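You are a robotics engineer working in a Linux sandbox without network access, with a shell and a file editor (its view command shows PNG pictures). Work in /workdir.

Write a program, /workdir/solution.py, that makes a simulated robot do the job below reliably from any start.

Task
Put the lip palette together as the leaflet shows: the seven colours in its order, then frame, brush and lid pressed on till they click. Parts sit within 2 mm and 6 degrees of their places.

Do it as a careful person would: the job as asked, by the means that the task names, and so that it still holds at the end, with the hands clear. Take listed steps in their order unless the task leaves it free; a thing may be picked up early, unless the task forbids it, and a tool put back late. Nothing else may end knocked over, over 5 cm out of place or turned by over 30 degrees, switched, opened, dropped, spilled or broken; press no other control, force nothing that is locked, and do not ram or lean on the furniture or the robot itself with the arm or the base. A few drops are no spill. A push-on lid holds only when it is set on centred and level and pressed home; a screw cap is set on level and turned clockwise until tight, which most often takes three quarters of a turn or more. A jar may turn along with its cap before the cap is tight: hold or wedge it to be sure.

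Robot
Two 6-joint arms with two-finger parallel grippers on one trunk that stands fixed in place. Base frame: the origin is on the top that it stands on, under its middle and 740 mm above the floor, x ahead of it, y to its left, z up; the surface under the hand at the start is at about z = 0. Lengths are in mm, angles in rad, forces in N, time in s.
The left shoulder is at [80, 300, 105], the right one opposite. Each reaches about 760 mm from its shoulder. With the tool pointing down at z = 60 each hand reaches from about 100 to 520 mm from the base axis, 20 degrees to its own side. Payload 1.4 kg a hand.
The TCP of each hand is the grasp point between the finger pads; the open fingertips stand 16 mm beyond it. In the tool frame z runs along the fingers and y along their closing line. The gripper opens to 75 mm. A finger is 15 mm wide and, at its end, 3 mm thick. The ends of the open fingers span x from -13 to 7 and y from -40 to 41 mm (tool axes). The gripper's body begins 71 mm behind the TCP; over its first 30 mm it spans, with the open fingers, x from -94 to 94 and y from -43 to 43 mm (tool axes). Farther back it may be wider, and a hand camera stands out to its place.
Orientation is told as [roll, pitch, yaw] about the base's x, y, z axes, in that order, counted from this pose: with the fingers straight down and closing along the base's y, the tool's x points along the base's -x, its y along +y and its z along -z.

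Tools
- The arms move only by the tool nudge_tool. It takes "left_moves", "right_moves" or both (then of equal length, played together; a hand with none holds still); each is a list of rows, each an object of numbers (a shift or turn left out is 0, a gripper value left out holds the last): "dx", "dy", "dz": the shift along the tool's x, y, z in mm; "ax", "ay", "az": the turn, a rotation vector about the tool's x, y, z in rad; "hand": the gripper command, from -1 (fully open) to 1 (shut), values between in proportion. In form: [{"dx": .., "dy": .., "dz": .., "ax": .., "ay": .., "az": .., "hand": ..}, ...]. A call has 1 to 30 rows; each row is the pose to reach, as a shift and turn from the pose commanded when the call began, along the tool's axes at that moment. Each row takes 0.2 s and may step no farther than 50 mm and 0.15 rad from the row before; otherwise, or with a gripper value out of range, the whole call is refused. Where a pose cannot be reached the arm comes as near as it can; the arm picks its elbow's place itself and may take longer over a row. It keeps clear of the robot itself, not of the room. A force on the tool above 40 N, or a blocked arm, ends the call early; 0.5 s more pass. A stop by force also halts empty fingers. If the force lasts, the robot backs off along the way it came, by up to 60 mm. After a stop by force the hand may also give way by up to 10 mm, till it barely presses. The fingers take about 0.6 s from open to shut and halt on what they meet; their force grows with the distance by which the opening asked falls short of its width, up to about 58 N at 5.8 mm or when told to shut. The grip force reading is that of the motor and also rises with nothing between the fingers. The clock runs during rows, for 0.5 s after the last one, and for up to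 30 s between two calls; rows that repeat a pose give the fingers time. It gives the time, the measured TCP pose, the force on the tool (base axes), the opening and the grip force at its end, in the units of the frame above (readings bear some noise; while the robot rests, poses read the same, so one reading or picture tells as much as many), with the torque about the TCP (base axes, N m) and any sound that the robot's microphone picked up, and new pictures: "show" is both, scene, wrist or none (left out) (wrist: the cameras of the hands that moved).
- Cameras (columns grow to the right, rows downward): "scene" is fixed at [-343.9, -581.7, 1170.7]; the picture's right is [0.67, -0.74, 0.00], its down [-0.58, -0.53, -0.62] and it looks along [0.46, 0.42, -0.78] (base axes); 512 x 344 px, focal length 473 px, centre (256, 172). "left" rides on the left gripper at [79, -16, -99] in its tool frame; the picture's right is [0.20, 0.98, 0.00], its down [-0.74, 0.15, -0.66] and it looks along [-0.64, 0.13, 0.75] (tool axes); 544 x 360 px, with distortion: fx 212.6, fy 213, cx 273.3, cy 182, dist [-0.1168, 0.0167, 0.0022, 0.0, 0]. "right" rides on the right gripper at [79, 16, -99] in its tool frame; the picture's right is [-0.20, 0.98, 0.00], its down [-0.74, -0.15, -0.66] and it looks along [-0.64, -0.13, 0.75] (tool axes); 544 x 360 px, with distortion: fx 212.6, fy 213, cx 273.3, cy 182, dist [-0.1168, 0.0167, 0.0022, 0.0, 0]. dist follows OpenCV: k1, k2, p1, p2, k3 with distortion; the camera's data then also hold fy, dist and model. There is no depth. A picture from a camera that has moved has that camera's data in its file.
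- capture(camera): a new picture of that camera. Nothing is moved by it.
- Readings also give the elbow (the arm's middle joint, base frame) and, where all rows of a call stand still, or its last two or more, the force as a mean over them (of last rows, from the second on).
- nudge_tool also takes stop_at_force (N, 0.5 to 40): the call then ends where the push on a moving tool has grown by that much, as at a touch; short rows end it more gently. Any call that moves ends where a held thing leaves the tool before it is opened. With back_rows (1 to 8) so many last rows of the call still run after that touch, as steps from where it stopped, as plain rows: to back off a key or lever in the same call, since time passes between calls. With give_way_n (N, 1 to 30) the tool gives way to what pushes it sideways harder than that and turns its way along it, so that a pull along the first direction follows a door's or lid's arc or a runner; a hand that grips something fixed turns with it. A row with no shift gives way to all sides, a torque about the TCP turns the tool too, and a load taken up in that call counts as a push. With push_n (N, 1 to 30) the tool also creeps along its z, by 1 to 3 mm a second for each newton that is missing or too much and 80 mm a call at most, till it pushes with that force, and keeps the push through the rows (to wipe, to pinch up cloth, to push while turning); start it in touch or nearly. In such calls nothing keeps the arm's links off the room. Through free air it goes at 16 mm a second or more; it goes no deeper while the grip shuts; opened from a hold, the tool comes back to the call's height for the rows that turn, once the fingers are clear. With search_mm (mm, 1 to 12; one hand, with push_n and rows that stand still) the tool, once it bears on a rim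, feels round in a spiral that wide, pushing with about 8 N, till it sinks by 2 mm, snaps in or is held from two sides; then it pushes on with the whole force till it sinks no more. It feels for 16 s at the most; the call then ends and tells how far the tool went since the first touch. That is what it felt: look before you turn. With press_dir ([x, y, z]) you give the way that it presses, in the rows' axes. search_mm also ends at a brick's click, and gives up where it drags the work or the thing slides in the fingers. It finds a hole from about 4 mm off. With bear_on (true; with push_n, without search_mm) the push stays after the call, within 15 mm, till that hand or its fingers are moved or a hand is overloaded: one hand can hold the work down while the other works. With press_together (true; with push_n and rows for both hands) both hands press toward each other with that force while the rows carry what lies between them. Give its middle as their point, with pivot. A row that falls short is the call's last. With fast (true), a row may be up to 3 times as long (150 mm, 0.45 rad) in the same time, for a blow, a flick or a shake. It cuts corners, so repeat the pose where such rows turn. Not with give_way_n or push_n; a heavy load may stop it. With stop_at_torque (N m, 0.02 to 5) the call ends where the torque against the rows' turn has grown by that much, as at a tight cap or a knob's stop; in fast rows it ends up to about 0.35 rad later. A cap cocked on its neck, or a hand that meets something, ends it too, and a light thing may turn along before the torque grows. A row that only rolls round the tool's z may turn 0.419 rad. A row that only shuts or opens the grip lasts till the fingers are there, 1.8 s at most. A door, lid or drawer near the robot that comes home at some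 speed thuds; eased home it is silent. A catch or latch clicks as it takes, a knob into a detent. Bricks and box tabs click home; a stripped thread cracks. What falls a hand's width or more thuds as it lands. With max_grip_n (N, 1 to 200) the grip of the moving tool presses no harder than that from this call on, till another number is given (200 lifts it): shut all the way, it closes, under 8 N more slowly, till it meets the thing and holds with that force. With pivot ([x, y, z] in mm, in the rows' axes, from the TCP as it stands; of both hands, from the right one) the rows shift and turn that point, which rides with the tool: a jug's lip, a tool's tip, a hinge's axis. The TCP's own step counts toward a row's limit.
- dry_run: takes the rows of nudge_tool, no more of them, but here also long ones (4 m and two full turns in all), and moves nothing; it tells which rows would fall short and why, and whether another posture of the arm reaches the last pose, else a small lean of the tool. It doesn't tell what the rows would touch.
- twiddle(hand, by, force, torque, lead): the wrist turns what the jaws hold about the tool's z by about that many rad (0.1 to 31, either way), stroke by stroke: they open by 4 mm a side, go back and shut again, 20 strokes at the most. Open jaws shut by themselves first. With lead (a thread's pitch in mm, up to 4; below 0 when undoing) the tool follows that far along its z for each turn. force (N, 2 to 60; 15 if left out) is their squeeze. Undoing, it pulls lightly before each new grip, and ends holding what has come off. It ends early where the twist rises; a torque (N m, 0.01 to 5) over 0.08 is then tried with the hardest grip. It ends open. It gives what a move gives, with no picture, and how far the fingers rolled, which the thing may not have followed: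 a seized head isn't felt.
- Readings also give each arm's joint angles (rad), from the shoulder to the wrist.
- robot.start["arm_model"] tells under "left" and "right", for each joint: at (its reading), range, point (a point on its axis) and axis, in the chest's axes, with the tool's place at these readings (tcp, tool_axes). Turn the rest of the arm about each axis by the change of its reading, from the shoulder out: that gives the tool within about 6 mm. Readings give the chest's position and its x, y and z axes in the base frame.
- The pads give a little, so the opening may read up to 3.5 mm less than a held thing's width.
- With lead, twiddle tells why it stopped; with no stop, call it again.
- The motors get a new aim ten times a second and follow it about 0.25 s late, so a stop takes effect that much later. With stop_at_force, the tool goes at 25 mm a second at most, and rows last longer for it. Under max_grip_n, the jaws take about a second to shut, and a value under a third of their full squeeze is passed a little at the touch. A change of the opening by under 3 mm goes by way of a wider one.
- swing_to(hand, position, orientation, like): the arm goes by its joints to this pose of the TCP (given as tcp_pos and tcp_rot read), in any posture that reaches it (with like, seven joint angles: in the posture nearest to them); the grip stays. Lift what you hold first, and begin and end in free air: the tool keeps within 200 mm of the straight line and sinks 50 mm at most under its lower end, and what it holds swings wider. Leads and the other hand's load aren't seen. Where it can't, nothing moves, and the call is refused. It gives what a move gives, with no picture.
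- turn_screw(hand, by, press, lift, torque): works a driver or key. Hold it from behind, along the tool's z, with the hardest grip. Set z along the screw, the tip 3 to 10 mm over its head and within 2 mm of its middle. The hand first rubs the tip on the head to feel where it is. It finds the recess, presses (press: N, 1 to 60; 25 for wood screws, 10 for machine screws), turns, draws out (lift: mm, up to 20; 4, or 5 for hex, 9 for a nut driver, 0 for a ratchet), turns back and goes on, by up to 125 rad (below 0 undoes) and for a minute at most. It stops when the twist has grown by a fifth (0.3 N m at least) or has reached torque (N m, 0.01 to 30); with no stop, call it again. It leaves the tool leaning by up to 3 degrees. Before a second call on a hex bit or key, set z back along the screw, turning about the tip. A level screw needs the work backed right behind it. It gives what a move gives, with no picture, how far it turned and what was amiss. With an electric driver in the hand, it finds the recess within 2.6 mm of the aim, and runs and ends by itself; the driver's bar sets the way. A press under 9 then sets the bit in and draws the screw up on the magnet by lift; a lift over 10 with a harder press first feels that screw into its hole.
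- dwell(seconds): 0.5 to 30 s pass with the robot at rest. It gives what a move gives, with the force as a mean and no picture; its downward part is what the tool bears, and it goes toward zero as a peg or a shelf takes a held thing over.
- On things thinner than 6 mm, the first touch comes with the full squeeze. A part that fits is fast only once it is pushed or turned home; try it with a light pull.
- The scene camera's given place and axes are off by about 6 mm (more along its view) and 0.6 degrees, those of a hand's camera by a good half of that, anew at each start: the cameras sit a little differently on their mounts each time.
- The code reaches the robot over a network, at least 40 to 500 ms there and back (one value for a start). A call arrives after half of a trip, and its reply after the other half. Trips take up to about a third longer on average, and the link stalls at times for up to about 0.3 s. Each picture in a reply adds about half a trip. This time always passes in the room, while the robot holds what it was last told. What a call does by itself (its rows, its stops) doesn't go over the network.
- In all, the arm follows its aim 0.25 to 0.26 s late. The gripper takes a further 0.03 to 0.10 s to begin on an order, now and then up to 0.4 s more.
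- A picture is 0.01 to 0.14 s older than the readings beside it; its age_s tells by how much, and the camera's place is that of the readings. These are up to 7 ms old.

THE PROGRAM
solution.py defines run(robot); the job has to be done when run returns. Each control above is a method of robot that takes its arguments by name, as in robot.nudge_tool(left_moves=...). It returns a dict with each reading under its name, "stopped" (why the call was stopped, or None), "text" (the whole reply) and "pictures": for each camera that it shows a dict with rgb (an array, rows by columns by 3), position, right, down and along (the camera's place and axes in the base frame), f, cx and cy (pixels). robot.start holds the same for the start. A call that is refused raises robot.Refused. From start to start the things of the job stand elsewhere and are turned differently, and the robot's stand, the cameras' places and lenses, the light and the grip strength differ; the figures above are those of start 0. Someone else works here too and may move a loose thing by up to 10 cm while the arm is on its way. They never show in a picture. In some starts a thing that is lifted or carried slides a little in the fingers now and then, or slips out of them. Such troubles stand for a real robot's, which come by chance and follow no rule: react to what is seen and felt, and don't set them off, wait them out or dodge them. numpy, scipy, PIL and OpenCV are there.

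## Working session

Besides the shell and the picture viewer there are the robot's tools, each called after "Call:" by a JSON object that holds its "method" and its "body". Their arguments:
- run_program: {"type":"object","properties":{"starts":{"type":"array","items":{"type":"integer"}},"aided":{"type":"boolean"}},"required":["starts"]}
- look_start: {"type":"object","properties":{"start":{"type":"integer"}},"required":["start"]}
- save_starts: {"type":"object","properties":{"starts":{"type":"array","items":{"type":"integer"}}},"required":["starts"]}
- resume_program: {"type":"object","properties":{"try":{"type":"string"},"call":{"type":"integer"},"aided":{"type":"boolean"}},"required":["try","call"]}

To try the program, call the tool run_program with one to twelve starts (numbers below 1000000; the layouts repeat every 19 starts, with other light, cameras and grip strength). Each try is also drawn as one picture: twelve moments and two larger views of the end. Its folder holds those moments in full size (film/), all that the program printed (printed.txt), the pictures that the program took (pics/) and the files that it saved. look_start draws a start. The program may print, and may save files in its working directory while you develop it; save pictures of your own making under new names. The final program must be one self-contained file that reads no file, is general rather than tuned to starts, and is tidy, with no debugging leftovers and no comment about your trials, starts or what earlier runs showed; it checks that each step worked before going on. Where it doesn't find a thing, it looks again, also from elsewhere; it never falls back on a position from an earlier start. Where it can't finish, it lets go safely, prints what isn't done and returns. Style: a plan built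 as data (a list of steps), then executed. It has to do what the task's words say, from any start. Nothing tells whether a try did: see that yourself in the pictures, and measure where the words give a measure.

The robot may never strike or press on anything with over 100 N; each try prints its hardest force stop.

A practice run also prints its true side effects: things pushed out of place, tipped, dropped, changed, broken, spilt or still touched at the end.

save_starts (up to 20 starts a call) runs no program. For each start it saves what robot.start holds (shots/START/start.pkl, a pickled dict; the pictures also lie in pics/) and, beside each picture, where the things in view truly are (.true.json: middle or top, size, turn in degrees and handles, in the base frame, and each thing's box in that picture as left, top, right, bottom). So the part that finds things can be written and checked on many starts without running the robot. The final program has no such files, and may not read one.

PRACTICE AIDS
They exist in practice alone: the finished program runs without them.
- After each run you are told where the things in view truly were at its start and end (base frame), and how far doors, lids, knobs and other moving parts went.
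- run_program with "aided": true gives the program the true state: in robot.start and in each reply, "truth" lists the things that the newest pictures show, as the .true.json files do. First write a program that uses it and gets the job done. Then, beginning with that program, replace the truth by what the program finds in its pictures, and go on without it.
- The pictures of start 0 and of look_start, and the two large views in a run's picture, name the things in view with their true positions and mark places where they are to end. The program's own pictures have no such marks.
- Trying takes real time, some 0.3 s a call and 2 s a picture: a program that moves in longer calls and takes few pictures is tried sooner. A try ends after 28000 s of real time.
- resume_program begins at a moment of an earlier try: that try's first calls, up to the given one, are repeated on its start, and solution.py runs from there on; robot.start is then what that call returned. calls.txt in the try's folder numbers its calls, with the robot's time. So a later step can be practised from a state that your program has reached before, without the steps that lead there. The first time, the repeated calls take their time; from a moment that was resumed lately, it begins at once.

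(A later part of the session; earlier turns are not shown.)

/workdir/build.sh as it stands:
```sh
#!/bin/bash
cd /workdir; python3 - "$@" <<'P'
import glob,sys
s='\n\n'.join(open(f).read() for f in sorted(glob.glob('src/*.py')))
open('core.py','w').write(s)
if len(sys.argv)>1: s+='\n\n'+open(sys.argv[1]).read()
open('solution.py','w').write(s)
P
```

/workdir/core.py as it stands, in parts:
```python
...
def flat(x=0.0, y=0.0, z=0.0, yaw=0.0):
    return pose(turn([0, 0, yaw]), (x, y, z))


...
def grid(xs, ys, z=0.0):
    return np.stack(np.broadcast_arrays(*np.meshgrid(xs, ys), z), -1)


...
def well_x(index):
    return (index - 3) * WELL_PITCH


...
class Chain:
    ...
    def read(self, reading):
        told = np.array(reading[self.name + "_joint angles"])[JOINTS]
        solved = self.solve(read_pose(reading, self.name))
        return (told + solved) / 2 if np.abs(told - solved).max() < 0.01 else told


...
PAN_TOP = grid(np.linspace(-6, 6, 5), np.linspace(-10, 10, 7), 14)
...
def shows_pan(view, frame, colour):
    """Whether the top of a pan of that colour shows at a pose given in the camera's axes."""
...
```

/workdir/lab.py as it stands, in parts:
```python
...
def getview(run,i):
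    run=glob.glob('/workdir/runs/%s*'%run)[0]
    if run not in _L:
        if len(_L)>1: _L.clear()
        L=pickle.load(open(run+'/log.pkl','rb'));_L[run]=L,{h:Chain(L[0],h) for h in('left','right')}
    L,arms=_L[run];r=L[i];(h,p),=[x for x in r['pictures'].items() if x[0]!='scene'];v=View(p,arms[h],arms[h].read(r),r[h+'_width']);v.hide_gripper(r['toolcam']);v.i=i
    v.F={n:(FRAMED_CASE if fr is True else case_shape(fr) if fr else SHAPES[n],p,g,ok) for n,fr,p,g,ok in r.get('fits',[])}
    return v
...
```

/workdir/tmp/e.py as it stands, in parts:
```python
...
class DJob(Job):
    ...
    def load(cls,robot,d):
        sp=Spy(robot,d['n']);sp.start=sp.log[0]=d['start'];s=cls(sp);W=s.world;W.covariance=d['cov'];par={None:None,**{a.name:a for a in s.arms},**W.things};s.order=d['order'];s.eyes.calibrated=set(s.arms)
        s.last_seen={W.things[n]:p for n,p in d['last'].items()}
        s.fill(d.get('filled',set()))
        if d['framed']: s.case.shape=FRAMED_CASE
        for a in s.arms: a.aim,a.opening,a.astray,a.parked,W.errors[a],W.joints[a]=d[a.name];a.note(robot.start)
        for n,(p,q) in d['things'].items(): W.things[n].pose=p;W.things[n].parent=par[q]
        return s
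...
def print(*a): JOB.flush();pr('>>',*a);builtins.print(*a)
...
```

```bash
cd /workdir && ls runs/027_start40 && cat crop.py && for s in 40 43 44 48; do echo == $s; grep -n "FAULT\|>>" runs/027_start$s/out.txt | head -20; done
```

```text
calls.txt
film
film.png
log.pkl
out.txt
pics
printed.txt
solution.py
states.pkl
# crop.py run "calls" names scale x0,y0,x1,y1 (in upright picture px) cols [g]
from lab import *
import sys,glob
run=glob.glob('runs/%s*'%sys.argv[1])[0];L=pickle.load(open(run+'/log.pkl','rb'));sc=float(sys.argv[4])
names=sys.argv[3].split(',');x0,y0,x1,y1=[int(float(a)*sc) for a in sys.argv[5].split(',')]
arms={h:Chain(L[0],h) for h in('left','right')};ims=[]
for i in eval(sys.argv[2]):
    r=L[i]
    for h,p in r.get('pictures',{}).items():
        if h=='scene': continue
        v=View(p,arms[h],arms[h].read(r),r[h+'_width'])
        if 'toolcam' in r: v.hide_gripper(r['toolcam'])
        F={n:(FRAMED_CASE if fr is True else case_shape(fr) if fr else SHAPES[n],p,g,ok) for n,fr,p,g,ok in r.get('fits',[])};it=[]
        for n,(s,p,g,ok) in F.items():
            if n in names or 'all' in names:
                it.append((s,p,(0,255,255) if ok else (255,255,0),[(F[m][1],lo,hi) for m in F if m!=n for lo,hi in F[m][0].solids]))
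                if len(sys.argv)>7: it.append((s,g,(255,0,255)))
        im=np.ascontiguousarray(draw(v,it,sc)[y0:y1,x0:x1]);cv2.putText(im,str(i),(4,14),0,.5,(255,255,0));ims.append(im)
save('tmp/a.png',tile(ims,int(sys.argv[6]) if len(sys.argv)>6 else 3))
== 40
1:FAULTS {np.str_('orange'): 1.0, np.str_('beige'): 0.3, np.str_('purple'): 0.3, np.str_('brush'): 0.9, np.str_('frame'): 0.5}
51:   FAULT beige 0.3
54:>> lay: injected slip
95:   FAULT orange 1.0
98:>> lay: injected slip
112:>> lay: the fingers did not take the orange
177:   FAULT purple 0.3
180:>> lay: injected slip
230:   FAULT frame 0.5
233:>> press_on: injected slip
269:   FAULT brush 0.9
272:>> press_on: injected slip
280:>> press_on: no hand can take the brush
282:>> press_on: no hand can take the brush
284:>> press_on: no hand can take the brush
286:>> press_on: no hand can take the brush
288:>> press_on: no hand can take the brush
289:>> press_on: no hand can take the brush
290:>> press_on: no hand can take the brush
291:>> press_on: no hand can take the brush
== 43
1:FAULTS {np.str_('gold'): 1.0, np.str_('brown'): 1.0, np.str_('beige'): 0.9, np.str_('frame'): 1.0, np.str_('brush'): 1.0}
50:   FAULT beige 0.9
53:>> lay: injected slip
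87:   FAULT gold 1.0
90:>> lay: injected slip
105:>> lay: the gold has been moved
111:>> lay: the gold has been moved
211:   FAULT brown 1.0
214:>> lay: injected slip
226:>> lay: the brown has been moved
235:>> lay: the fingers did not take the brown
270:   FAULT frame 1.0
273:>> press_on: injected slip
282:>> press_on: no hand can take the frame
284:>> press_on: no hand can take the frame
286:>> press_on: no hand can take the frame
288:>> press_on: no hand can take the frame
290:>> press_on: no hand can take the frame
291:>> press_on: no hand can take the frame
292:>> press_on: no hand can take the frame
== 44
1:FAULTS {np.str_('brown'): 1.0, np.str_('beige'): 0.3, np.str_('red'): 0.7, np.str_('frame'): 0.7, np.str_('brush'): 1.0}
50:   FAULT beige 0.3
53:>> lay: injected slip
143:   FAULT red 0.7
146:>> lay: injected slip
194:   FAULT brown 1.0
197:>> lay: injected slip
226:>> lay: the brown pan does not go into its well
254:   FAULT frame 0.7
257:>> press_on: injected slip
297:   FAULT brush 1.0
300:>> press_on: injected slip
316:>> press_on: no hand can take the brush
318:>> press_on: no hand can take the brush
320:>> press_on: no hand can take the brush
321:>> press_on: no hand can take the brush
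322:>> press_on: no hand can take the brush
323:>> press_on: no hand can take the brush
324:>> press_on: no hand can take the brush
325:>> press_on: no hand can take the brush
== 48
1:FAULTS {np.str_('gold'): 1.0, np.str_('purple'): 0.5, np.str_('beige'): 0.9, np.str_('brush'): 1.0, np.str_('frame'): 1.0}
47:   FAULT beige 0.9
50:>> lay: injected slip
88:   FAULT gold 1.0
91:>> lay: injected slip
158:   FAULT purple 0.5
161:>> lay: injected slip
217:   FAULT frame 1.0
220:>> press_on: injected slip
231:>> press_on: no hand can take the frame
233:>> press_on: no hand can take the frame
235:>> press_on: no hand can take the frame
236:>> press_on: no hand can take the frame
237:>> press_on: no hand can take the frame
238:>> press_on: no hand can take the frame
239:>> press_on: no hand can take the frame
240:>> press_on: no hand can take the frame
243:>> Not done: ('press_on', 'frame')
```

```bash
cd /workdir && awk '/== step 11/,0' runs/027_start40/out.txt | cut -c1-230 | head -40; echo; awk '/== step 8/,0' runs/027_start43/out.txt | cut -c1-230 | head -100
```

```text
== step 11 ('press_on', 'brush') after call 202 t1194 
   PICK brush right lean 0.12 w 8.0
203 l nu [281.3 557.6 121.6] Fz1 w71  | T [ 411 -306   19] -73 t11 d [ 0.1 -1.3  1.5] 0.8
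204 l nu [209.9 590.5 130.4] Fz-1 w71  | T [ 411 -306   19] -73 t11 d [ 0.1 -1.3  1.5] 0.8
205 r nuP [ 409.  -301.3   78.5] Fz0 w76  bru:0.65/60 | T [ 411 -306   19] -73 t11 d [ 0.5 -1.4  1.4] 0.8
206 r nuP [ 410.1 -304.9   47.1] Fz-1 w25  bru:0.61/60 | T [ 411 -306   19] -73 t11 d [ 0.5 -1.3  1.3] 0.7
207 r nu [ 410.5 -306.9   34.1] Fz0 w23  | T [ 411 -306   19] -73 t11 d [ 0.5 -1.3  1.3] 0.7
208 r nu [ 410.7 -306.6   34.2] Fz0 w7  | T [ 411 -306   19] -72 t16 d [-0.  -1.5  1.3] -0.4
209 r nuP [ 409.3 -304.7   60.6] Fz-0 w7  bru:0.76/34 | T [ 409 -304   45] -73 t16 d [ 0.5 -1.2  1.2] 0.7
210 r nu [387.1  -3.5  66.8] Fz-0 w7  | T [388  -5  52] -4 t16 inC [ 12.2 -43.2] dC [1.1 0.8 0.4] -0.5
   FAULT brush 0.9
211 r nu [387.1  -3.2  66.9] Fz0 w16  | T [389  -5   4] -4 t16 inC [ 13.2 -43.2] dC [ 0.   1.1 48.5] -0.6
212 r nu [387.1  -3.3  66.9] Fz-1 w0  | T [389  -5   4] -4 t16 inC [ 13.2 -43.2] dC [ 0.   1.1 48.5] -0.6
>> press_on: injected slip
213 r nu [387.3  -3.1  67.1] Fz-1 w0  | T [389  -5   4] -4 t16 inC [ 13.2 -43.2]
214 r nu [387.   -3.2  66.9] Fz-0 w14  | T [389  -5   4] -4 t16 inC [ 13.2 -43.2]
215 r nu [387.   -3.2  66.9] Fz0 w14  | T [389  -5   4] -4 t16 inC [ 13.2 -43.2]
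216 r sw [387.1  -3.3  66.9] Fz-1 w14  | T [389  -5   4] -4 t16 inC [ 13.2 -43.2]
217 r nuP [319.3 -65.2 119.1] Fz1 w14  cas:0.40/125 | T [389  -5   4] -4 t16 inC [ 13.2 -43.2]
   ADOPT brush v 218 q0.68 n53 m19 None -> [388.3  -3.2   2.4] 176.0 [389.0, -5.0, 4.0] -4.0
218 r nuP [331.  -79.2 119.8] Fz-0 w14  cas:0.41/103 | T [389  -5   4] -4 t16 inC [ 13.2 -43.2] dC [ 1.1  1.1 -1.7] -0.8
>> press_on: no hand can take the brush
219 r nu [331.1 -78.6 118.9] Fz1 w28  | T [389  -5   4] -4 t16 inC [ 13.2 -43.2] dC [ 1.1  1.1 -1.7] -0.8
>> press_on: no hand can take the brush
220 r nu [330.7 -78.4 117.7] Fz0 w42  | T [389  -5   4] -4 t16 inC [ 13.2 -43.2] dC [ 1.1  1.1 -1.7] -0.8
>> press_on: no hand can take the brush
221 r nu [331.  -78.6 119.2] Fz-1 w56  | T [389  -5   4] -4 t16 inC [ 13.2 -43.2] dC [ 1.1  1.1 -1.7] -0.8
>> press_on: no hand can take the brush
222 r nu [330.7 -78.3 119.2] Fz0 w70  | T [389  -5   4] -4 t16 inC [ 13.2 -43.2] dC [ 1.1  1.1 -1.7] -0.8
>> press_on: no hand can take the brush
>> press_on: no hand can take the brush
>> press_on: no hand can take the brush
>> press_on: no hand can take the brush
223 r nu [ 267.  -547.5  129. ] Fz0 w75  | T [389  -5   4] -4 t16 inC [ 13.2 -43.2] dC [ 1.1  1.1 -1.7] -0.8
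224 r nu [ 209.8 -589.8  130. ] Fz1 w75  | T [389  -5   4] -4 t16 inC [ 13.2 -43.2] dC [ 1.1  1.1 -1.7] -0.8
>> Not done: ('press_on', 'brush')
end t1259

== step 8 ('lay', 6) after call 152 t1016 
   ALLOWS left [176.3 247.4  20.8] lean 0.00 (8,) True
   PICK brown left lean 0.00 w 30.0
154 l nu [175.4 247.5  64.6] Fz0 w75  | T [175 248   0] 5 t0 d [ 0.6 -0.6  0. ] 0.1
155 l nuP [176.3 247.   65.9] Fz0 w75  bro:0.85/47 | T [175 248   0] 5 t0 d [ 0.5 -0.6  0. ] 0.0
156 l nuP [175.4 247.6  36.9] Fz0 w45  bro:0.83/40 | T [175 248   0] 5 t0 d [ 0.6 -0.6  0.1] -0.1
157 l nu [175.6 247.5  21.5] Fz0 w45  | T [175 248   0] 5 t0 d [ 0.6 -0.6  0.1] -0.1
158 l nu [175.8 247.8  21. ] Fz1 w29  | T [175 248   0] 5 t0 d [ 0.5 -0.3  0.1] -0.0
159 l nuP [175.9 248.5  47.4] Fz0 w29  bro:0.76/46 | T [175 249  26] 5 t0 d [ 1.  -0.6  0.6] -0.1
160 l nu [386.5  67.7  48.6] Fz-1 w29  | T [386  68  27] 62 t1 inC [81.8  6.9] dC [0.6 0.1 0.8] 0.9
161 l nuP [385.8  65.8  49.5] Fz-0 w29  bro:0.73/46 cas:0.74/101 | T [386  68  29] 63 t0 inC [81.8  6.9] dC [-0.9  0.2 -0.8] 0.2
162 l nu [386.7  67.5  37.7] Fz1 w29  | T [386  68  17] 62 t1 inC [81.8  6.9] dC [ 0.6 -0.3 -0.2] 0.7
   FAULT brown 1.0
163 l nu [386.6  68.7  37. ] Fz0 w38  | T [386  66   5] 71 t9 inC [80.  6.] dC [ 3.4  1.2 11.1] -8.3
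164 l nu [387.3  68.4  36.3] Fz0 w0  | T [387  67   5] 63 t0 inC [81.4  5.5] dC [ 2.1  0.9 10.4] -0.2
>> lay: injected slip
165 l nu [387.3  68.4  36.4] Fz0 w0  | T [387  67   5] 63 t0 inC [81.4  5.5]
166 l nu [387.4  68.3  36.4] Fz0 w14  | T [387  67   5] 63 t0 inC [81.4  5.5]
167 l nu [387.   69.   67.6] Fz-1 w14  | T [387  67   5] 63 t0 inC [81.4  5.5]
168 l nu [386.7  68.5  67.6] Fz-1 w14  | T [387  67   5] 63 t0 inC [81.4  5.5]
169 l sw [386.7  68.5  67.6] Fz-1 w14  | T [387  67   5] 63 t0 inC [81.4  5.5]
170 l nu [344.8  96.  119.6] Fz-2 w14  | T [387  67   5] 63 t0 inC [81.4  5.5]
   ADOPT brown v 171 q0.72 n34 m13 None -> [377.6  75.1  14.5] 151.0 [387.0, 67.0, 12.0] 63.0
171 l nuP [346.2  97.8 119.7] Fz0 w14  cas:0.50/214 | T [387  67   5] 63 t0 inC [81.4  5.5] dC [ 3.9 12.8  9.3] 88.5
   PICK brown left lean 0.00 w 30.0
   ADOPT brown v 172 q0.79 n45 m21 [377.5  75.1  14.5] -> [381.7  72.1  14.7] 62.0 [387.0, 67.0, 12.0] 63.0
172 l nuP [377.5  76.4  79.6] Fz-1 w75  cas:0.52/189 bro:0.55/47 | T [387  67   5] 63 t0 inC [81.4  5.5] dC [3.2 7.7 9.5] -0.7
>> lay: the brown has been moved
   PICK brown left lean 0.12 w 30.0
173 l nu [376.9  68.2  81.2] Fz0 w75  | T [387  67   5] 63 t0 inC [81.4  5.5] dC [3.2 7.7 9.5] -0.7
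   ADOPT brown v 174 q0.69 n36 m14 [381.7  72.1  14.7] -> [385.4  61.5  14.3] 68.0 [387.0, 67.0, 12.0] 63.0
174 l nuP [379.2  70.1  82. ] Fz1 w75  cas:0.68/107 bro:0.65/27 | T [387  67   5] 63 t0 inC [81.4  5.5] dC [-4.6 -0.4  9.1] 5.1
   ADOPT brown v 175 q0.80 n29 m14 [385.4  61.5  14.3] -> [382.8  57.4  14.6] 62.0 [387.0, 67.0, 12.0] 63.0
175 l nuP [382.3  58.9  50.9] Fz0 w46  cas:0.72/95 bro:0.71/21 | T [387  67   5] 63 t0 inC [81.4  5.5] dC [-9.4 -0.   9.4] -0.5
176 l nu [381.2  57.4  36. ] Fz-0 w45  | T [387  67   5] 63 t0 inC [81.4  5.5] dC [-9.4 -0.   9.4] -0.5
177 l nu [380.9  57.   36. ] Fz0 w0  | T [387  67   5] 63 t0 inC [81.4  5.5] dC [-9.3  0.3  9.4] -0.5
>> lay: the fingers did not take the brown
178 l nu [381.   56.8  36. ] Fz1 w14  | T [387  67   5] 63 t0 inC [81.4  5.5] dC [-9.3  0.3  9.4] -0.5
179 l nu [378.1  56.   66.6] Fz-2 w14  | T [387  67   5] 63 t0 inC [81.4  5.5] dC [-9.3  0.3  9.4] -0.5
   PICK brown left lean 0.00 w 30.0
180 l nu [343.9  78.6  77.2] Fz-1 w75  | T [387  67   5] 63 t0 inC [81.4  5.5] dC [-9.3  0.3  9.4] -0.5
181 l nuP [377.6  56.5  80.4] Fz-0 w75  cas:0.70/203 bro:0.70/44/c8 | T [387  67   5] 63 t0 inC [81.4  5.5] dC [-5.6  2.1  5.8] 0.8
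182 l nuP [379.6  60.9  48. ] Fz-1 w45  cas:0.68/189 bro:0.65/39 | T [387  67   5] 63 t0 inC [81.4  5.5] dC [-6.   2.8  4.1] 1.0
183 l nu [381.3  62.3  30.1] Fz-0 w45  | T [387  67   5] 63 t0 inC [81.4  5.5] dC [-6.   2.8  4.1] 1.0
184 l nu [383.1  61.2  30.5] Fz1 w26  | T [386  67   5] 64 t1 inC [80.9  6.4] dC [-5.5 -0.3  4.2] 0.1
185 l nuP [380.9  62.1  53.8] Fz0 w26  bro:0.58/43 ~bro:0.69/54/m43 SLID[  1.4  -0.4 -11.5   0.4   0.6   0.1] cas:0.62/138 | T [383  67  28] 64 t1 inC [79.5  9.1] dC [-3.4 -1.6 -6.7] 0.1
186 l nuP [385.5  65.6  61.6] Fz-0 w26  bro:0.69/55 cas:0.59/141 | T [388  73  36] 63 t2 inC [87.2  7.4] dC [-4.3 -1.1 -7.1] 0.2
187 l nuP [384.8  65.3  45.6] Fz0 w26  bro:0.70/56 cas:0.63/120 | T [386  71  19] 63 t2 inC [84.5  8.2] dC [-3.6 -0.8 -6.1] 0.3
188 l nu [384.8  65.5  35. ] Fz0 w26  OVER-2.4 | T [386  71   9] 62 t2 inC [84.5  8.2] dC [-3.  -0.9 -6.4] 0.8
189 l nu [386.   65.6  33.8] Fz0 w26  OVER-3.6 | T [388  72   9] 63 t1 inC [86.3  6.9]
190 l nu [385.9  65.7  32.6] Fz-1 w39  | T [389  72   5] 63 t14 inC [86.7  6. ]
191 l nuP [385.8  65.2  59.8] Fz-1 w39  cas:0.61/185 | T [389  72   5] 63 t14 inC [86.7  6. ]
192 l nu [343.7  96.  120.1] Fz0 w39  | T [389  72   5] 63 t14 inC [86.7  6. ]
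193 l nuP [344.5  97.  120.1] Fz-0 w39  cas:0.48/209 | T [389  72   5] 63 t14 inC [86.7  6. ]
== step 9 ('check_pans',) after call 193 t1178 
194 l nu [242.9 572.4 129. ] Fz2 w39  
195 l nu [208.8 590.5 130.6] Fz-1 w39  
196 r nu [ 372.9 -146.2  123.2] Fz-2 w42  
197 r nuP [304.8 -51.  119.4] Fz0 w42  cas:0.67/186 
198 r nuP [317.9 -63.7 120.3] Fz0 w42  cas:0.68/175 
199 r nu [283.9 -50.  121.4] Fz0 w42  
200 r nuP [291.7 -37.3 120.8] Fz1 w42  cas:0.46/212 
== step 10 ('press_on', 'frame') after call 200 t1208 
   PICK frame right lean 0.00 w 58.0
201 r nuP [ 285.5 -285.2   68.6] Fz1 w75  fra:0.61/185 | T [ 286 -306    5] -91 t0 d [-1.2 -1.  -0.1] -0.4
202 r nuP [ 285.2 -285.8   41.6] Fz1 w75  fra:0.59/185 | T [ 286 -306    5] -91 t0 d [-1.3 -1.  -0.1] -0.4
203 r nu [ 284.6 -285.8   25. ] Fz0 w75  | T [ 286 -306    5] -91 t0 d [-1.3 -1.  -0.1] -0.4
204 r nu [ 284.7 -285.2   24.3] Fz2 w57  | T [ 286 -306    5] -91 t0 d [-1.8 -1.  -0.1] -0.3
205 r nuP [ 284.2 -284.9   49.2] Fz-1 w57  fra:0.59/173 | T [ 285 -306   29] -91 t0 d [-1.8 -1.   0.5] -0.3
206 r nu [ 384.8 -107.    66.6] Fz-2 w57  | T [402 -92  47] 43 t1 inC [-53.5 -80. ] dC [-0.2  1.  -0.7] 0.7
207 r nu [398.7 -55.8  50.9] Fz-2 w57  | T [410 -37  31] 63 t1 inC [ -0.9 -62.2] dC [ 0.4  1.3 -0.2] -0.1
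   FAULT frame 1.0
208 r nu [399.4 -56.   51.1] Fz0 w66  | T [411 -38   0] 63 t0 inC [ -1.3 -63.5] dC [ 1.1  1.9 31.1] -0.0
209 r nu [399.1 -56.   50.8] Fz-1 w0  | T [411 -38   0] 63 t0 inC [ -1.3 -63.5] dC [ 0.8  2.3 30.6] -0.0
>> press_on: injected slip
210 r nu [399.1 -55.9  50.8] Fz-2 w0  | T [411 -38   0] 63 t0 inC [ -1.3 -63.5]
211 r nu [399.3 -55.8  51.2] Fz-0 w14  | T [411 -38   0] 63 t0 inC [ -1.3 -63.5]
212 r nu [399.7 -54.2  88.3] Fz-2 w14  | T [411 -38   0] 63 t0 inC [ -1.3 -63.5]
213 r nu [399.9 -54.2  88.3] Fz-1 w14  | T [411 -38   0] 63 t0 inC [ -1.3 -63.5]
214 r sw [400.  -56.   86.8] Fz2 w14  | T [411 -38   0] 63 t0 inC [ -1.3 -63.5]
215 r nuP [339.6 -90.2 119.9] Fz-3 w14  cas:0.69/214 | T [411 -38   0] 63 t0 inC [ -1.3 -63.5]
   ADOPT frame v 216 q0.58 n185 m51 None -> [411.2 -38.2  -0. ] 63.0 [411.0, -38.0, 10.0] 63.0
216 r nuP [ 349.7 -104.3  121.3] Fz1 w14  cas:0.66/101 | T [411 -38   0] 63 t0 inC [ -1.3 -63.5] dC [ 0.7  0.3 -0.5] -0.1
>> press_on: no hand can take the frame
217 r nu [ 349.2 -104.3  120.5] Fz0 w28  | T [411 -38   0] 63 t0 inC [ -1.3 -63.5] dC [ 0.7  0.3 -0.5] -0.1
>> press_on: no hand can take the frame
218 r nu [ 349.2 -104.2  120.5] Fz0 w42  | T [411 -38   0] 63 t0 inC [ -1.3 -63.5] dC [ 0.7  0.3 -0.5] -0.1
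>> press_on: no hand can take the frame
219 r nu [ 349.2 -104.3  120.4] Fz0 w56  | T [411 -38   0] 63 t0 inC [ -1.3 -63.5] dC [ 0.7  0.3 -0.5] -0.1
>> press_on: no hand can take the frame
220 r nu [ 349.4 -104.7  120.4] Fz0 w70  | T [411 -38   0] 63 t0 inC [ -1.3 -63.5] dC [ 0.7  0.3 -0.5] -0.1
>> press_on: no hand can take the frame
>> press_on: no hand can take the frame
>> press_on: no hand can take the frame
>> press_on: no hand can take the frame
221 r nu [ 268.7 -551.8  128.8] Fz1 w75  | T [411 -38   0] 63 t0 inC [ -1.3 -63.5] dC [ 0.7  0.3 -0.5] -0.1
222 r nu [ 209.8 -590.1  130.9] Fz0 w75  | T [411 -38   0] 63 t0 inC [ -1.3 -63.5] dC [ 0.7  0.3 -0.5] -0.1
>> Not done: ('press_on', 'frame')
end t1279
```

```bash
cd /workdir && cat src/20_view.py src/25_search.py && cat lab.py ed.py
```

```text
# ---------------------------------------------------------------- pictures

TABLE_GREEN = (106, 112, 94)
Edges = namedtuple("Edges", "slopes offsets strengths")
Fit = namedtuple("Fit", "pose step covariance quality count merit")


def sample(image, pixels):
    grid = pixels.reshape(-1, pixels.shape[-2], 2).astype(np.float32)
    values = cv2.remap(image, grid, None, cv2.INTER_LINEAR, borderMode=cv2.BORDER_REPLICATE)
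    return values.reshape(pixels.shape[:-1] + image.shape[2:])


def behind(points, eye, low, high, start=0):
    """Which points the box hides from the eye; with a start below 0, also those in front of it."""
    rays = eye - points + 1e-9
    first, second = (low - points) / rays, (high - points) / rays
    leaves = np.minimum(np.maximum(first, second).min(-1), 1)
    return leaves > np.maximum(np.minimum(first, second).max(-1), start) + 1e-3


def table_colour(rgb):
    """The colour of the green table: that of the least red among the lit parts of the picture."""
    small = cv2.resize(rgb, None, fx=0.25, fy=0.25, interpolation=cv2.INTER_AREA).reshape(-1, 3) + 1
    small = small[small.mean(1) > 0.6 * np.median(small.mean(1))]
    redness = small[:, 0] / small[:, 1]
    return np.median(small[redness <= np.percentile(redness, 15)], 0)


def edge_width(light):
    """How wide a picture's edges are, in pixels, told by how little more blur flattens them."""
    soft = cv2.GaussianBlur(light, (0, 0), 1.5)
    slopes = [np.hypot(*np.gradient(image)) for image in (light, soft)]
    steep, flattened = (cv2.dilate(slope, np.ones((3, 3))) for slope in slopes)
    crests = slopes[1] > np.maximum(0.9 * flattened, 0.15 * soft + 0.001)
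    return 1.5 / np.sqrt(max(np.median(steep[crests] / flattened[crests]) ** 2 - 1, 1)) if crests.any() else 0


def sharpened(rgb):
    """Takes out what blur a lens has beyond that of a good one (Richardson and Lucy's method)."""
    sharp = light = (rgb / 255 + 0.02) ** 2.2
    blur = partial(cv2.GaussianBlur, ksize=(0, 0), sigmaX=np.sqrt(max(edge_width(light.mean(-1)) ** 2 - 0.46, 0.01)))
    for _ in range(15):
        sharp = sharp * blur(light / blur(sharp))
    return (sharp ** (1 / 2.2) - 0.02).clip(0, 1) * 255


def tints(rgb):
    """Colours as light, red and blue."""
    red, green, blue = np.moveaxis(np.log(rgb + 12), -1, 0)
    return np.stack([np.sqrt(rgb.mean(-1)) / 4, 3 * (red - green), 1.5 * (blue - green)], -1)


class View:
    """One picture of a hand camera, with the arm's readings at that moment."""

    def __init__(self, picture, arm, joints, width):
        self.arm, self.joints, self.width = arm, joints, width
        self.focal = np.array([picture["f"], picture.get("fy", picture["f"])])
        self.centre = np.array([picture["cx"], picture["cy"]])
        self.distortion = np.array(picture.get("dist", np.zeros(5)))
        rgb = sharpened(np.asarray(picture["rgb"], np.float32))
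        self.size = np.array(rgb.shape[1::-1])
        self.rgb = (rgb * (TABLE_GREEN / table_colour(rgb))).astype(np.float32)
        self.channels = tints(cv2.GaussianBlur(self.rgb, (0, 0), 0.6))
        self.channels[..., 0] = tints(self.rgb)[..., 0]
        self.hidden = np.zeros(rgb.shape[:2], np.float32)
        self.seen, self.missed = set(), set()

    def project(self, points):
        depth = np.maximum(points[..., 2], 1e-3)
        x, y = np.clip(points[..., 0] / depth, -9, 9), np.clip(points[..., 1] / depth, -9, 9)
        k1, k2, p1, p2, k3 = self.distortion
        square = x * x + y * y
        gain = 1 + square * (k1 + square * (k2 + square * k3))
        return self.centre + self.focal * np.stack(
            [x * gain + 2 * p1 * x * y + p2 * (square + 2 * x * x),
             y * gain + p1 * (square + 2 * y * y) + 2 * p2 * x * y], -1)

    def shows(self, pixels):
        inside = ((pixels > 3) & (pixels < self.size - 4)).all(-1)
        return inside & (sample(self.hidden, np.clip(pixels, 0, 4000)) < 0.1)

    def colours(self, frame, points):
        """The tints at a frame's points, the frame given in the camera's axes, and which of them show."""
        points = apply(frame, points)
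        pixels = self.project(points)
        return sample(self.channels, pixels), self.shows(pixels) & (points[..., 2] > 20)

    def hide_gripper(self, tool):
        """Masks fingers and body, given the tool's pose in the camera's axes."""
        side, half = self.arm.camera_side, self.width / 2
        solids = [list(product((-60, 8), (-half - 26, half + 26), (-72, -95))),
                  list(product((-60, 8), (-side * (half + 24), side * (45 - half)), (-64, -95)))]
        for tip, knee, shoulder, top, _, root in finger_corners(side, self.width):
            heel = tip - (7, 2.5 * np.sign(tip[1]), -0.5)
            solids += [[tip, knee, root, heel], [knee, shoulder, top, root, top - (0, 0, 25), root - (0, 0, 25)]]
        for corners in solids:
            outline = np.concatenate([np.linspace(*ends, 6) for ends in product(apply(tool, corners), repeat=2)])
            cv2.fillConvexPoly(self.hidden, cv2.convexHull(self.project(outline).round().astype(np.int32)), 1.0)
        self.hidden[int(self.size[1] * 0.84):, 90:-90] = 1
        self.hidden = cv2.dilate(self.hidden, np.ones((5, 5)))

    def edge_points(self, shape, frame, blockers=()):
        """The shape's edge points in its own axes, their pixels, and which of them can be seen."""
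        eye = inverse(frame)[:3, 3]
        rays = eye - shape.points
        points = shape.points + shape.radius[:, None] * unit(np.cross(rays, shape.along))
        pixels = self.project(apply(frame, points))
        seen = ((rays * shape.facing).sum(1) >= 0) & ((rays * shape.also).sum(1) >= 0)
        seen &= self.shows(pixels)
        for low, high in shape.solids:
            seen &= ~behind(points, eye, low, high, -1 if shape.outline_only else 0)
        for place, low, high in blockers:
            back = inverse(place)
            seen &= ~behind(apply(back @ frame, points), back[:3, 3], low, high)
        return points, pixels, seen

    def edges(self, shape, frame, reach, blockers):
        """Seeks edges across each of the shape's edge points, up to reach pixels away."""
        points, pixels, seen = self.edge_points(shape, frame, blockers)
        if seen.sum() < 8:
            return None
        points, pixels, change = points[seen], pixels[seen], shape.change[seen]
        rates = np.stack([(self.project(apply(frame, points + 0.05 * axis)) - pixels) / 0.05
                          for axis in np.eye(3)], -1)
        along = unit(np.einsum("nij,nj->ni", rates, shape.along[seen]))
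        across = along[:, ::-1] * (-1, 1)
        outward = np.where(shape.radius[seen, None] != 0, points - shape.points[seen], shape.outward[seen])
        across *= np.sign(np.einsum("ni,nij,nj->n", across, rates, outward))[:, None]
        slopes = np.einsum("ni,nij->nj", across, rates)
        steps = np.arange(-reach - 1, reach + 1.01, 0.5)
        line = pixels[:, None] + across[:, None] * steps[:, None]
        spread = np.arange(-shape.span, shape.span + 0.1)
        profile = sum(sample(self.channels, line + along[:, None] * k) for k in spread) / len(spread)
        rise = gaussian_filter1d(profile[:, 2:] - profile[:, :-2], 2 * shape.blur, axis=1)
        response = np.where(change.any(1)[:, None], (rise * change[:, None]).sum(2),
                            np.linalg.norm(rise, axis=2))
        before, here, after = response[:, :-2], response[:, 1:-1], response[:, 2:]
        offsets = steps[2:-2] + 0.25 * (before - after) / np.minimum(before + after - 2 * here, -1e-6)
        peaks = np.where((here >= before) & (here > after) & self.shows(line[:, 2:-2]), here, 0).clip(0)
        best = np.argsort(-peaks, 1)[:, :int(2 + reach / 3)]
        peaks, offsets = (np.take_along_axis(values, best, 1) for values in (peaks, offsets))
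        strengths = peaks ** 2 / (peaks ** 2 + shape.contrast ** 2 + (0.25 * peaks[:, :1]) ** 2)
        return Edges(np.c_[slopes, np.cross(points, slopes)], np.where(peaks > 0, offsets, 0), strengths)

    def locate(self, shape, guess, covariance, blockers=(), starts=40):
        """Fits the shape near a guess of its pose in the camera's axes. Gives a Fit or None."""
        first = self.edges(shape, guess, 2, blockers)
        if first is None:
            return None
        prior = np.linalg.inv(covariance)
        spread = np.sqrt(np.einsum("ni,ij,nj->n", first.slopes, covariance, first.slopes))
        spread = np.percentile(spread, 80)
        found = self.edges(shape, guess, int(np.clip(2.5 * spread + 2, 3, 26)), blockers)
        random = np.random.default_rng(0).standard_normal((starts * 12, 6))
        steps = np.r_[np.zeros((1, 6)), 1.2 * random @ np.linalg.cholesky(covariance).T]
        blur = np.clip(spread / 3, 1, 3)
        steps = steps[np.argsort(-settle(found, steps, prior, 0, blur)[1])[:starts]]
        for width in np.geomspace(blur, 0.7, 6):
            steps, merits = settle(found, steps, prior, 0, width, True)
        chosen = []
        for step in steps[np.argsort(-merits)]:
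            if len(chosen) < 3 and all(np.std(found.slopes @ (step - other)) > 1 for other in chosen):
                chosen.append(step)
        fits = [self.polish(shape, guess, step, prior, blockers) for step in chosen]
        return max(filter(None, fits), key=lambda fit: fit.merit, default=None)

    def polish(self, shape, guess, step, prior, blockers):
        frame = shifted(guess, step)
        for reach, widths in ((5, (1.6, 1.2, 1.0)), (3, (0.9, 0.7, 0.6)), (2, (0.6, 0.5))):
            found = self.edges(shape, frame, reach, blockers)
            if found is None:
                return None
            mean, steps = step_between(frame, guess), np.zeros((1, 6))
            for width in widths:
                steps, _ = settle(found, steps, prior, mean, width, True)
            frame = shifted(frame, steps[0])
        misses = found.offsets - (found.slopes @ steps[0])[:, None]
        likely = found.strengths * np.exp(-misses ** 2 / (2 * 0.7 ** 2))
        weights = likely / (likely.sum(1, keepdims=True) + 0.15)
        information = found.slopes.T @ (found.slopes * weights.sum(1)[:, None])
        covariance = np.linalg.inv(information + np.diag([1e-4] * 3 + [1.0] * 3))
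        rest = covariance @ found.slopes.T @ (weights * misses).sum(1)
        middle = np.array([0, 0, shape.height / 2])
        ray = inverse(frame)[:3, 3] - middle
        nod = 2 * np.cross(unit(ray), (0, 0, 1))
        resizing = shape.scale_doubt * np.array([np.r_[ray, 0, 0, 0], np.r_[np.cross(middle, nod), nod]])
        covariance = covariance + np.diag(np.repeat(shape.noise, 3) ** 2) + resizing.T @ resizing
        away = step_between(guess, frame)
        hits = likely.max(1)
        return Fit(frame, rest, covariance, hits.mean(), len(hits),
                   (hits - 0.3).sum() - 0.25 * min(away @ prior @ away, 40))


def settle(edges, steps, prior, mean, width, improve=False):
    """Rates pose steps by the edges near them; if asked, first draws each toward those edges."""
    misses = edges.offsets - (steps @ edges.slopes.T)[..., None]
    likely = edges.strengths * np.exp(-misses ** 2 / (2 * width ** 2))
    away = steps - mean
    merits = likely.max(2).sum(1) - 0.25 * np.einsum("hi,ij,hj->h", away, prior, away)
    if improve:
        weights = likely / (likely.sum(2, keepdims=True) + 0.15) / max(width, 1) ** 2
        normal = (edges.slopes.T * weights.sum(2)[:, None]) @ edges.slopes + prior
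        pull = (weights * misses).sum(2) @ edges.slopes - away @ prior
        steps = steps + np.linalg.solve(normal, pull[..., None])[..., 0]
    return steps, merits
# ---------------------------------------------------------------- searching a picture

Lead = namedtuple("Lead", "score view frame")
CELL = 3.3
# Glare adds white light to a colour; the more of it a reading needs, the less likely that reading is.
GLARES, GLARE_COSTS = np.array([0, 0.06, 0.15, 0.3, 0.6, 1.2, 2.5]), np.array([0, 0.5, 1, 2, 3, 5, 7])
GLARE = np.array([120, 115, 108])


def colour_costs(tint, colours=COLOURS):
    """How badly tints match each of the pans' colours."""
    costs = {}
    for colour in colours:
        expected = tints((np.array(COLOURS[colour]) ** 2.2 + GLARES[:, None] * GLARE ** 2.2) ** (1 / 2.2))
        spread = (0.22, 0.11, 0.04) + np.abs(expected) @ np.array([[0, 0, 0], [0, 0.07, 0.02], [0, 0, 0.06]])
        misses = (tint[..., None, :] - expected) / spread
        costs[colour] = ((misses ** 2).sum(-1) + GLARE_COSTS).min(-1)
    return costs


def from_above(view, camera, height):
    """The picture as a map of the level at that height: its points, their tints, and which show."""
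    middle = camera[:2, 3] + 90 * unit(camera[:2, 2])
    points = grid(*(np.arange(-280, 280, CELL) + centre for centre in middle), height)
    image, shown = view.colours(inverse(camera), points)
    shown &= np.linalg.norm(points[..., :2] - camera[:2, 3], axis=-1) < 2.2 * camera[2, 3]
    return points, cv2.GaussianBlur(image, (0, 0), 1.0), shown


def moved(padded, margin, offset):
    x, y = np.rint(offset).astype(int) + margin
    return padded[y:padded.shape[0] - 2 * margin + y, x:padded.shape[1] - 2 * margin + x]


def sketch_scores(image, shown, shape):
    """For each place on the map, how well the shape's sketch matches there, and at which yaw."""
    slopes, change = 2.6 * np.array(np.gradient(image, axis=(1, 0))), shape.change[0]
    slopes = (slopes @ change)[None] if change.any() else np.moveaxis(slopes, -1, 0)
    slopes, shown = np.ascontiguousarray(slopes, np.float32), cv2.erode(shown.astype(np.float32), np.ones((5, 5)))
    margin = int(np.linalg.norm(shape.half) / CELL) + 4
    totals = np.zeros((len(shape.yaws),) + shown.shape, np.float32)
    for total, yaw in zip(totals, shape.yaws):
        rotation = turn([0, 0, yaw])[:2, :2].astype(np.float32)
        parts = [slopes[:, 0] * x + slopes[:, 1] * y for x, y in rotation.T]
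        sizes = [np.sqrt((part ** 2).sum(0)) for part in parts]
        for axis, sign in product((0, 1), (-1, 1)):
            rise = (sign * parts[axis][0] if change.any() else sizes[axis]) - 0.7 * sizes[1 - axis]
            rise = np.maximum(rise, 0) ** 2
            hits = cv2.dilate(rise / (rise + (2 * shape.contrast) ** 2), np.ones((3, 3)))
            side = shape.sketch[shape.sketch[:, 2 + axis] == sign, :2]
            hits = (hits - 0.3) * shown * (0.2, 0.3)[axis] / max(len(side), 1)
            hits = cv2.copyMakeBorder(hits, *[margin] * 4, cv2.BORDER_CONSTANT)
            for point in side:
                total += moved(hits, margin, rotation @ point / CELL)
    return totals.max(0), shape.yaws[totals.argmax(0)]


def spot_scores(image, shown, colour):
    """For each place on the map, how much it looks like a spot of a pan's size in that colour."""
    padded = cv2.copyMakeBorder(image, *[10] * 4, cv2.BORDER_REPLICATE)
    costs = np.full(shown.shape, 50.0, np.float32)
    hopeful = shown & (np.linalg.norm(image - tints(np.array(TABLE_GREEN)), axis=2) > 0.4)
    costs[hopeful] = colour_costs(image[hopeful], [colour])[colour].clip(0, 50)
    ring = [np.abs(image - moved(padded, 10, 9 * turn([0, 0, angle])[:2, 0])) @ (0.4, 1, 1.5)
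            for angle in np.arange(12) * np.pi / 6]
    standing_out = np.minimum(np.sort(ring, 0)[3] / 0.5, 1)
    return cv2.GaussianBlur(standing_out * (1 - costs / 50), (0, 0), 1.5), np.zeros(shown.shape)


def leads(view, camera, thing, height, allowed):
    """The level poses at which a picture most likely shows the thing, each with its score."""
    points, image, shown = from_above(view, camera, height + thing.shape.sketch_height)
    scores, yaws = (spot_scores(image, shown, thing.name) if thing.name in COLOURS
                    else sketch_scores(image, shown, thing.shape))
    summits = (scores >= cv2.dilate(scores, np.ones((7, 7)))) & (scores > 0.08)
    frames = [flat(*point[:2], height, yaw) for point, yaw in zip(points[summits], yaws[summits])]
    best = [i for i in np.argsort(-scores[summits]) if allowed(frames[i])][:3]
    return [Lead(scores[summits][i] * 0.7 ** rank, view, frames[i]) for rank, i in enumerate(best)]


def read_order(view, page):
    """The colours from left to right in the page's drawing from above, or None if not legible."""
    points = grid(np.arange(80, 216), np.arange(40, 101))
    image, shown = view.colours(page, points)
    light, sides = np.log(image[..., 0] + 0.1), []
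    for size, outward, distance in (((3, 21), (1, 0), 45.7), ((81, 3), (0, 1), 13.2)):
        strips = cv2.copyMakeBorder(cv2.blur(light, size), *[50] * 4, cv2.BORDER_REPLICATE)
        for way in (np.array(outward), -np.array(outward)):
            sides.append(moved(strips, 50, way * (distance + 2)) - moved(strips, 50, way * (distance - 2)))
    inked = np.min(sides, 0) * cv2.erode(shown.astype(np.uint8), np.ones((33, 99)), borderValue=0)
    row, column = np.unravel_index(inked.argmax(), inked.shape)
    if inked[row, column] < 0.06:
        return None
    columns = np.rint(column + 12.07 * np.arange(-3, 4)).astype(int)
    printed = np.array([image[row:row + 6, x - 1:x + 2].mean((0, 1)) for x in columns])
    printed, real = ((colours - colours.mean(0)) / colours.std(0)
                     for colours in (printed, tints(np.array(list(COLOURS.values())))))
    costs = ((printed[:, None] - real) ** 2).sum(2)
    order = costs.argmin(1)
    legible = len(set(order)) == len(COLOURS) and costs.min(1).max() < 0.5
    return [list(COLOURS)[index] for index in order] if legible else None
from core import *
import pickle,time
np.set_printoptions(precision=3,suppress=True,linewidth=200)
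TN={'palette case':'case','palette frame':'frame','lip brush':'brush','clear palette lid':'lid','cover tray':'first tray','refill tray':'second tray','palette leaflet':'leaflet',**{c+' colour pan':c for c in COLOURS}}
TRUTH=pickle.load(open('/workdir/tmp/truth.pkl','rb'))
def truth(run):
    o={}
    for n,(c,y,z) in TRUTH[run].items():
        n=TN[n]; zz=z[0]
        if n=='brush': zz=19
        o[n]=flat(c[0],c[1],zz,np.radians(y))
    return o
def load(run):
    L=pickle.load(open(run+'/log.pkl','rb'))
    arms={h:Chain(L[0],h) for h in('left','right')}
    V=[]
    for i,r in enumerate(L):
        for h,p in r.get('pictures',{}).items():
            if h!='scene':
                v=View(p,arms[h],arms[h].read(r),r[h+'_width']);v.i=i;V.append(v)
    return L,arms,V
def draw(v,items,sc=2,hid=False):
    im=np.clip(v.rgb,0,255).astype(np.uint8)
    if hid: im=im.copy();im[v.hidden>0,0]=160
    im=cv2.resize(im,None,fx=sc,fy=sc,interpolation=cv2.INTER_CUBIC)
    for shape,fr,col,*bl in items:
        _,px,seen=v.edge_points(shape,fr,*bl)
        for p in px[seen]: cv2.circle(im,tuple(int(a) for a in ((p+.5)*sc-.5)*16),16 if sc>2 else 12,col,-1,cv2.LINE_AA,4)
    return im[::-1,::-1]
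def save(n,im): cv2.imwrite(n,np.ascontiguousarray(im[...,::-1]))
def tile(ims,cols):
    h=max(i.shape[0] for i in ims);w=max(i.shape[1] for i in ims)
    M=np.zeros((h*((len(ims)+cols-1)//cols),w*cols,3),np.uint8)
    for k,i in enumerate(ims): M[k//cols*h:k//cols*h+i.shape[0],k%cols*w:k%cols*w+i.shape[1]]=i
    return M
def prep(W,v):
    a=v.arm;W.moved(a,v.joints);pl=W.tool(a,v.joints)
    if v.i==0:
        g,r,c=W.expect(v,pl);f=v.locate(finger_shape(a.camera_side,v.width),g,c+np.eye(6)*1e-8);W.take_in(v,pl,f)
    v.hide_gripper(W.expect(v,W.tool(a,v.joints))[0])
def calibrated(run,verbose=False,names=None):
    L,arms,V=load(run);W=World(list(arms.values()));tr=truth(run)
    for n,t in W.things.items():
        if n in tr: W.put(t,tr[n],[.4,.4,.3 if n!='brush' else 1.5,.002,.002,.006])
    for v in V:
        if v.width<70: continue
        prep(W,v);v.fits={};out=[]
        for n in names or ('case','frame')+TRAYS+tuple(COLOURS)+('lid','brush'):
            t=W.things[n];g,r,c=W.expect(v,W.place(t))
            if np.linalg.norm(g[:3,3])>(420 if n not in COLOURS else 330): continue
            f=v.locate(t.shape,g,c,W.blockers(v,t))
            if f is None or f.count<14: continue
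            e=step_between(g,f.pose)+f.step;m=e@np.linalg.solve(c+f.covariance,e)
            ok=f.quality>.4 and m<25 and f.merit>3
            out.append('%s q%.2f n%d m%.0f%s'%(n[:6],f.quality,f.count,m,'' if ok else ' X'))
            if ok: W.take_in(v,W.place(t),f);v.fits[n]=f
        v.cam=W.camera(v.arm,v.joints)[0]
        if verbose: print(v.i,v.arm.name,'|'.join(out))
    return W,[v for v in V if v.width>70],tr
import glob
_L={}
def getview(run,i):
    run=glob.glob('/workdir/runs/%s*'%run)[0]
    if run not in _L:
        if len(_L)>1: _L.clear()
        L=pickle.load(open(run+'/log.pkl','rb'));_L[run]=L,{h:Chain(L[0],h) for h in('left','right')}
    L,arms=_L[run];r=L[i];(h,p),=[x for x in r['pictures'].items() if x[0]!='scene'];v=View(p,arms[h],arms[h].read(r),r[h+'_width']);v.hide_gripper(r['toolcam']);v.i=i
    v.F={n:(FRAMED_CASE if fr is True else case_shape(fr) if fr else SHAPES[n],p,g,ok) for n,fr,p,g,ok in r.get('fits',[])}
    return v
def fitted(run,name):
    run=glob.glob('/workdir/runs/%s*'%run)[0];L=pickle.load(open(run+'/log.pkl','rb'))
    return [i for i,r in enumerate(L) if any(f[0]==name for f in r.get('fits',[]))]
def sub(f,a,b):
    f=[p for p in __import__('glob').glob('/workdir/src/%s*'%f)][0] if not f.endswith('.py') else f
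    s=open(f).read();assert s.count(a)==1,(f,a,s.count(a));open(f,'w').write(s.replace(a,b))
def between(f,a,b,new):
    f=[p for p in __import__('glob').glob('/workdir/src/%s*'%f)][0] if not f.endswith('.py') else f
    s=open(f).read();assert s.count(a)==1,(f,a,s.count(a));i=s.index(a);j=s.index(b,i+1) if b else len(s);open(f,'w').write(s[:i]+new+s[j:])
```

```bash
cd /workdir && cat > tmp/widths.py <<'E'
import glob,pickle,re,collections,numpy as np
for d in sorted(glob.glob('runs/02[4-7]_*')):
    try: L=pickle.load(open(d+'/log.pkl','rb'))
    except Exception as e: continue
    o=[]
    for r in L[1:]:
        if 'call' in r and r['call'][1].get('max_grip_n'):
            h='left' if 'left_moves' in r['call'][1] else 'right'
            o.append('%.1f'%r[h+'_width'])
    print(d[5:],' '.join(o))
E
python3 tmp/widths.py
```

```text
024_start20 29.6 29.2 29.4 29.1 29.3 29.2 29.3 29.1 56.8 6.5 58.1
024_start23 29.6 29.3 29.0 29.2 29.0 29.2 21.2 29.1 57.1 6.5 57.9 58.1
024_start24 29.1 29.3 29.0 28.9 29.1 29.2 29.2 57.1 6.9 58.1
024_start25 21.3 29.9 29.0 29.2 29.0 29.4 29.1 29.6 28.9 57.0 6.6 57.8
024_start31 29.1 28.7 29.0 29.2 29.4 29.0 29.0 29.5 29.3 56.8 6.4 57.9
024_start35 29.5 29.2 29.4 29.0 29.4 29.1 29.4 57.3 56.9
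025_start26 29.1 29.2 29.4 29.2 29.3 29.0 28.6 29.1 29.1 57.1 6.7 58.0
025_start27 29.1 29.0 29.3 29.2 29.2 29.2 29.3 57.2
025_start28 29.2 29.5 29.4 29.3 29.1 29.4 29.5 57.0
025_start29 29.3 29.2 29.1 29.5 29.3 29.4 29.5 56.9 6.7 57.9
025_start30 29.0 29.3 29.2 29.1 29.4 29.1 29.0 57.1 7.0 58.2
025_start32 29.1 21.3 28.7 28.9 29.1 29.7 29.4 29.4 57.2 6.7 57.9
025_start33 29.0 29.3 28.9 28.9 29.2 28.9 29.0 29.2 57.1
025_start34 29.0 29.5 29.3 29.4 29.6 29.1 29.4 57.0 6.5 57.8
025_start36 29.2 28.9 29.1 29.1 29.2 28.9 29.0 57.1 6.3 58.1
025_start37 28.8 29.0 29.1 29.7 29.1 29.1 29.2 57.2 7.0 57.9
025_start54 21.3 29.1 29.0 29.1 29.0 29.0 29.4 29.3 57.0 57.1 6.5 6.7 58.0
026_start27 29.1 29.1 29.2 29.4 29.2 29.1 29.2 57.1 6.6 57.7
026_start28 28.9 29.3 29.5 29.0 28.9 29.2 29.4 57.0 6.5 57.9
026_start33 29.1 29.1 28.9 28.8 29.2 29.1 29.3 57.3 6.9 57.9
026_start36 29.5 29.5 29.0 29.3 29.6 29.1 29.0 57.2 6.5 58.0
027_start38 29.2 29.1 0.0 29.4 29.0 29.2 29.5 29.3 29.2 29.1 29.0 57.2 57.3 6.7 58.2 57.7
027_start40 29.3 29.5 29.1 29.3 0.1 26.0 28.9 29.3 29.2 29.0 29.2 28.9 57.2 57.2 6.6
027_start41 28.9 29.0 28.8 28.8 29.2 29.4 29.4 29.4 29.3 29.1 57.1 57.0 6.8 57.6 58.0
027_start43 29.1 29.2 29.3 26.2 29.4 28.9 29.0 28.8 29.4 29.0 0.2 26.3 57.1
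027_start44 21.4 21.6 29.0 28.8 29.3 28.7 29.2 29.2 29.0 29.1 29.1 57.2 57.1 6.7
027_start48 29.0 29.0 29.0 29.2 29.4 29.1 29.4 29.3 29.0 57.1
```

```bash
cd /workdir && ./build.sh && cat > tmp/cent.py <<'E'
import sys;sys.path.insert(0,'/workdir')
from lab import *
import re
ORDER=['beige','gold','orange','pink','red','purple','brown']
WIDE=grid(np.arange(-14,14.1,1),np.arange(-18,18.1,1),14)
def off(view,frame):
    colours,shown=view.colours(frame,PAN_TOP);mid=np.median(colours[shown],0)
    c,s=view.colours(frame,WIDE)
    alike=np.linalg.norm((c-mid)*(1,1,2),axis=-1)<0.3
    return WIDE[alike][:,:2].mean(0),alike.sum(),s.mean()
res=[]
for d in sorted(glob.glob('runs/02[5-7]_*')):
    run=d[5:];T=open(d+'/out.txt').read().split('\n');calls=[]
    step=0;last=None
    for l in T:
        if l.startswith('== step'):
            if 2<=step<=9 and last: calls.append((step,last))
            step=int(l.split()[2]);last=[]
        m=re.match(r'(\d+) [lr] nuP',l)
        if m: last.append(int(m[1]))
        if 'OVER' in l: last=[]
    o=[]
    for step,cs in calls:
        for i in cs:
            v=getview(run,i)
            if 'case' not in v.F: continue
            for w in ([step-2] if step<9 else range(7)):
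                fr=v.F['case'][1]@flat(well_x(w),6,5)
                if shows_pan(v,fr,ORDER[w]):
                    e,n,s=off(v,fr);res.append((run,i,step,w,*e,n,s))
pickle.dump(res,open('tmp/cent.pkl','wb'))
A=np.array([r[2:] for r in res]);print(len(A))
for nm,m in (('lay',A[:,0]<9),('check',A[:,0]==9)):
    print(nm,m.sum(),np.percentile(np.abs(A[m][:,2:4]),[50,90,99,100],axis=0).T,np.percentile(A[m][:,4],[0,1,10,50,90,99,100]))
for r in res:
    if max(abs(r[4]),abs(r[5]))>2.2: print(r[:4],np.round(r[4:],1))
E
time python3 tmp/cent.py
```

```text
391
lay 148 [[0.481 1.624 2.467 2.623]
 [0.492 1.112 1.943 2.102]] [124.   133.41 200.   287.5  431.8  510.06 533.  ]
check 243 [[0.583 1.279 1.826 3.018]
 [0.514 1.21  2.45  2.681]] [ 60.    94.94 187.   267.   383.6  447.32 496.  ]
('025_start28', 116, 9, 4) [  1.3   2.6 118.    1. ]
('025_start29', 31, 2, 0) [ -2.2  -0.9 509.    1. ]
('025_start30', 34, 2, 0) [ -2.4  -1.  533.    1. ]
('025_start34', 39, 2, 0) [  2.3  -0.9 438.    1. ]
('026_start28', 34, 2, 0) [ -2.2  -0.1 467.    1. ]
('026_start28', 115, 9, 4) [  1.1   2.7 141.    1. ]
('026_start33', 118, 9, 4) [  0.1   2.5 161.    1. ]
('027_start40', 172, 9, 3) [ -0.3   2.4 317.    0.8]
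('027_start41', 32, 2, 0) [ -2.6  -0.7 506.    1. ]
('027_start43', 51, 2, 0) [ -2.3   1.2 511.    1. ]
('027_start43', 193, 8, 6) [  2.6   1.1 358.    1. ]
('027_start43', 200, 9, 6) [  3.   -0.4 336.    1. ]
real	0m45.350s
user	0m42.842s
sys	0m1.060s
```

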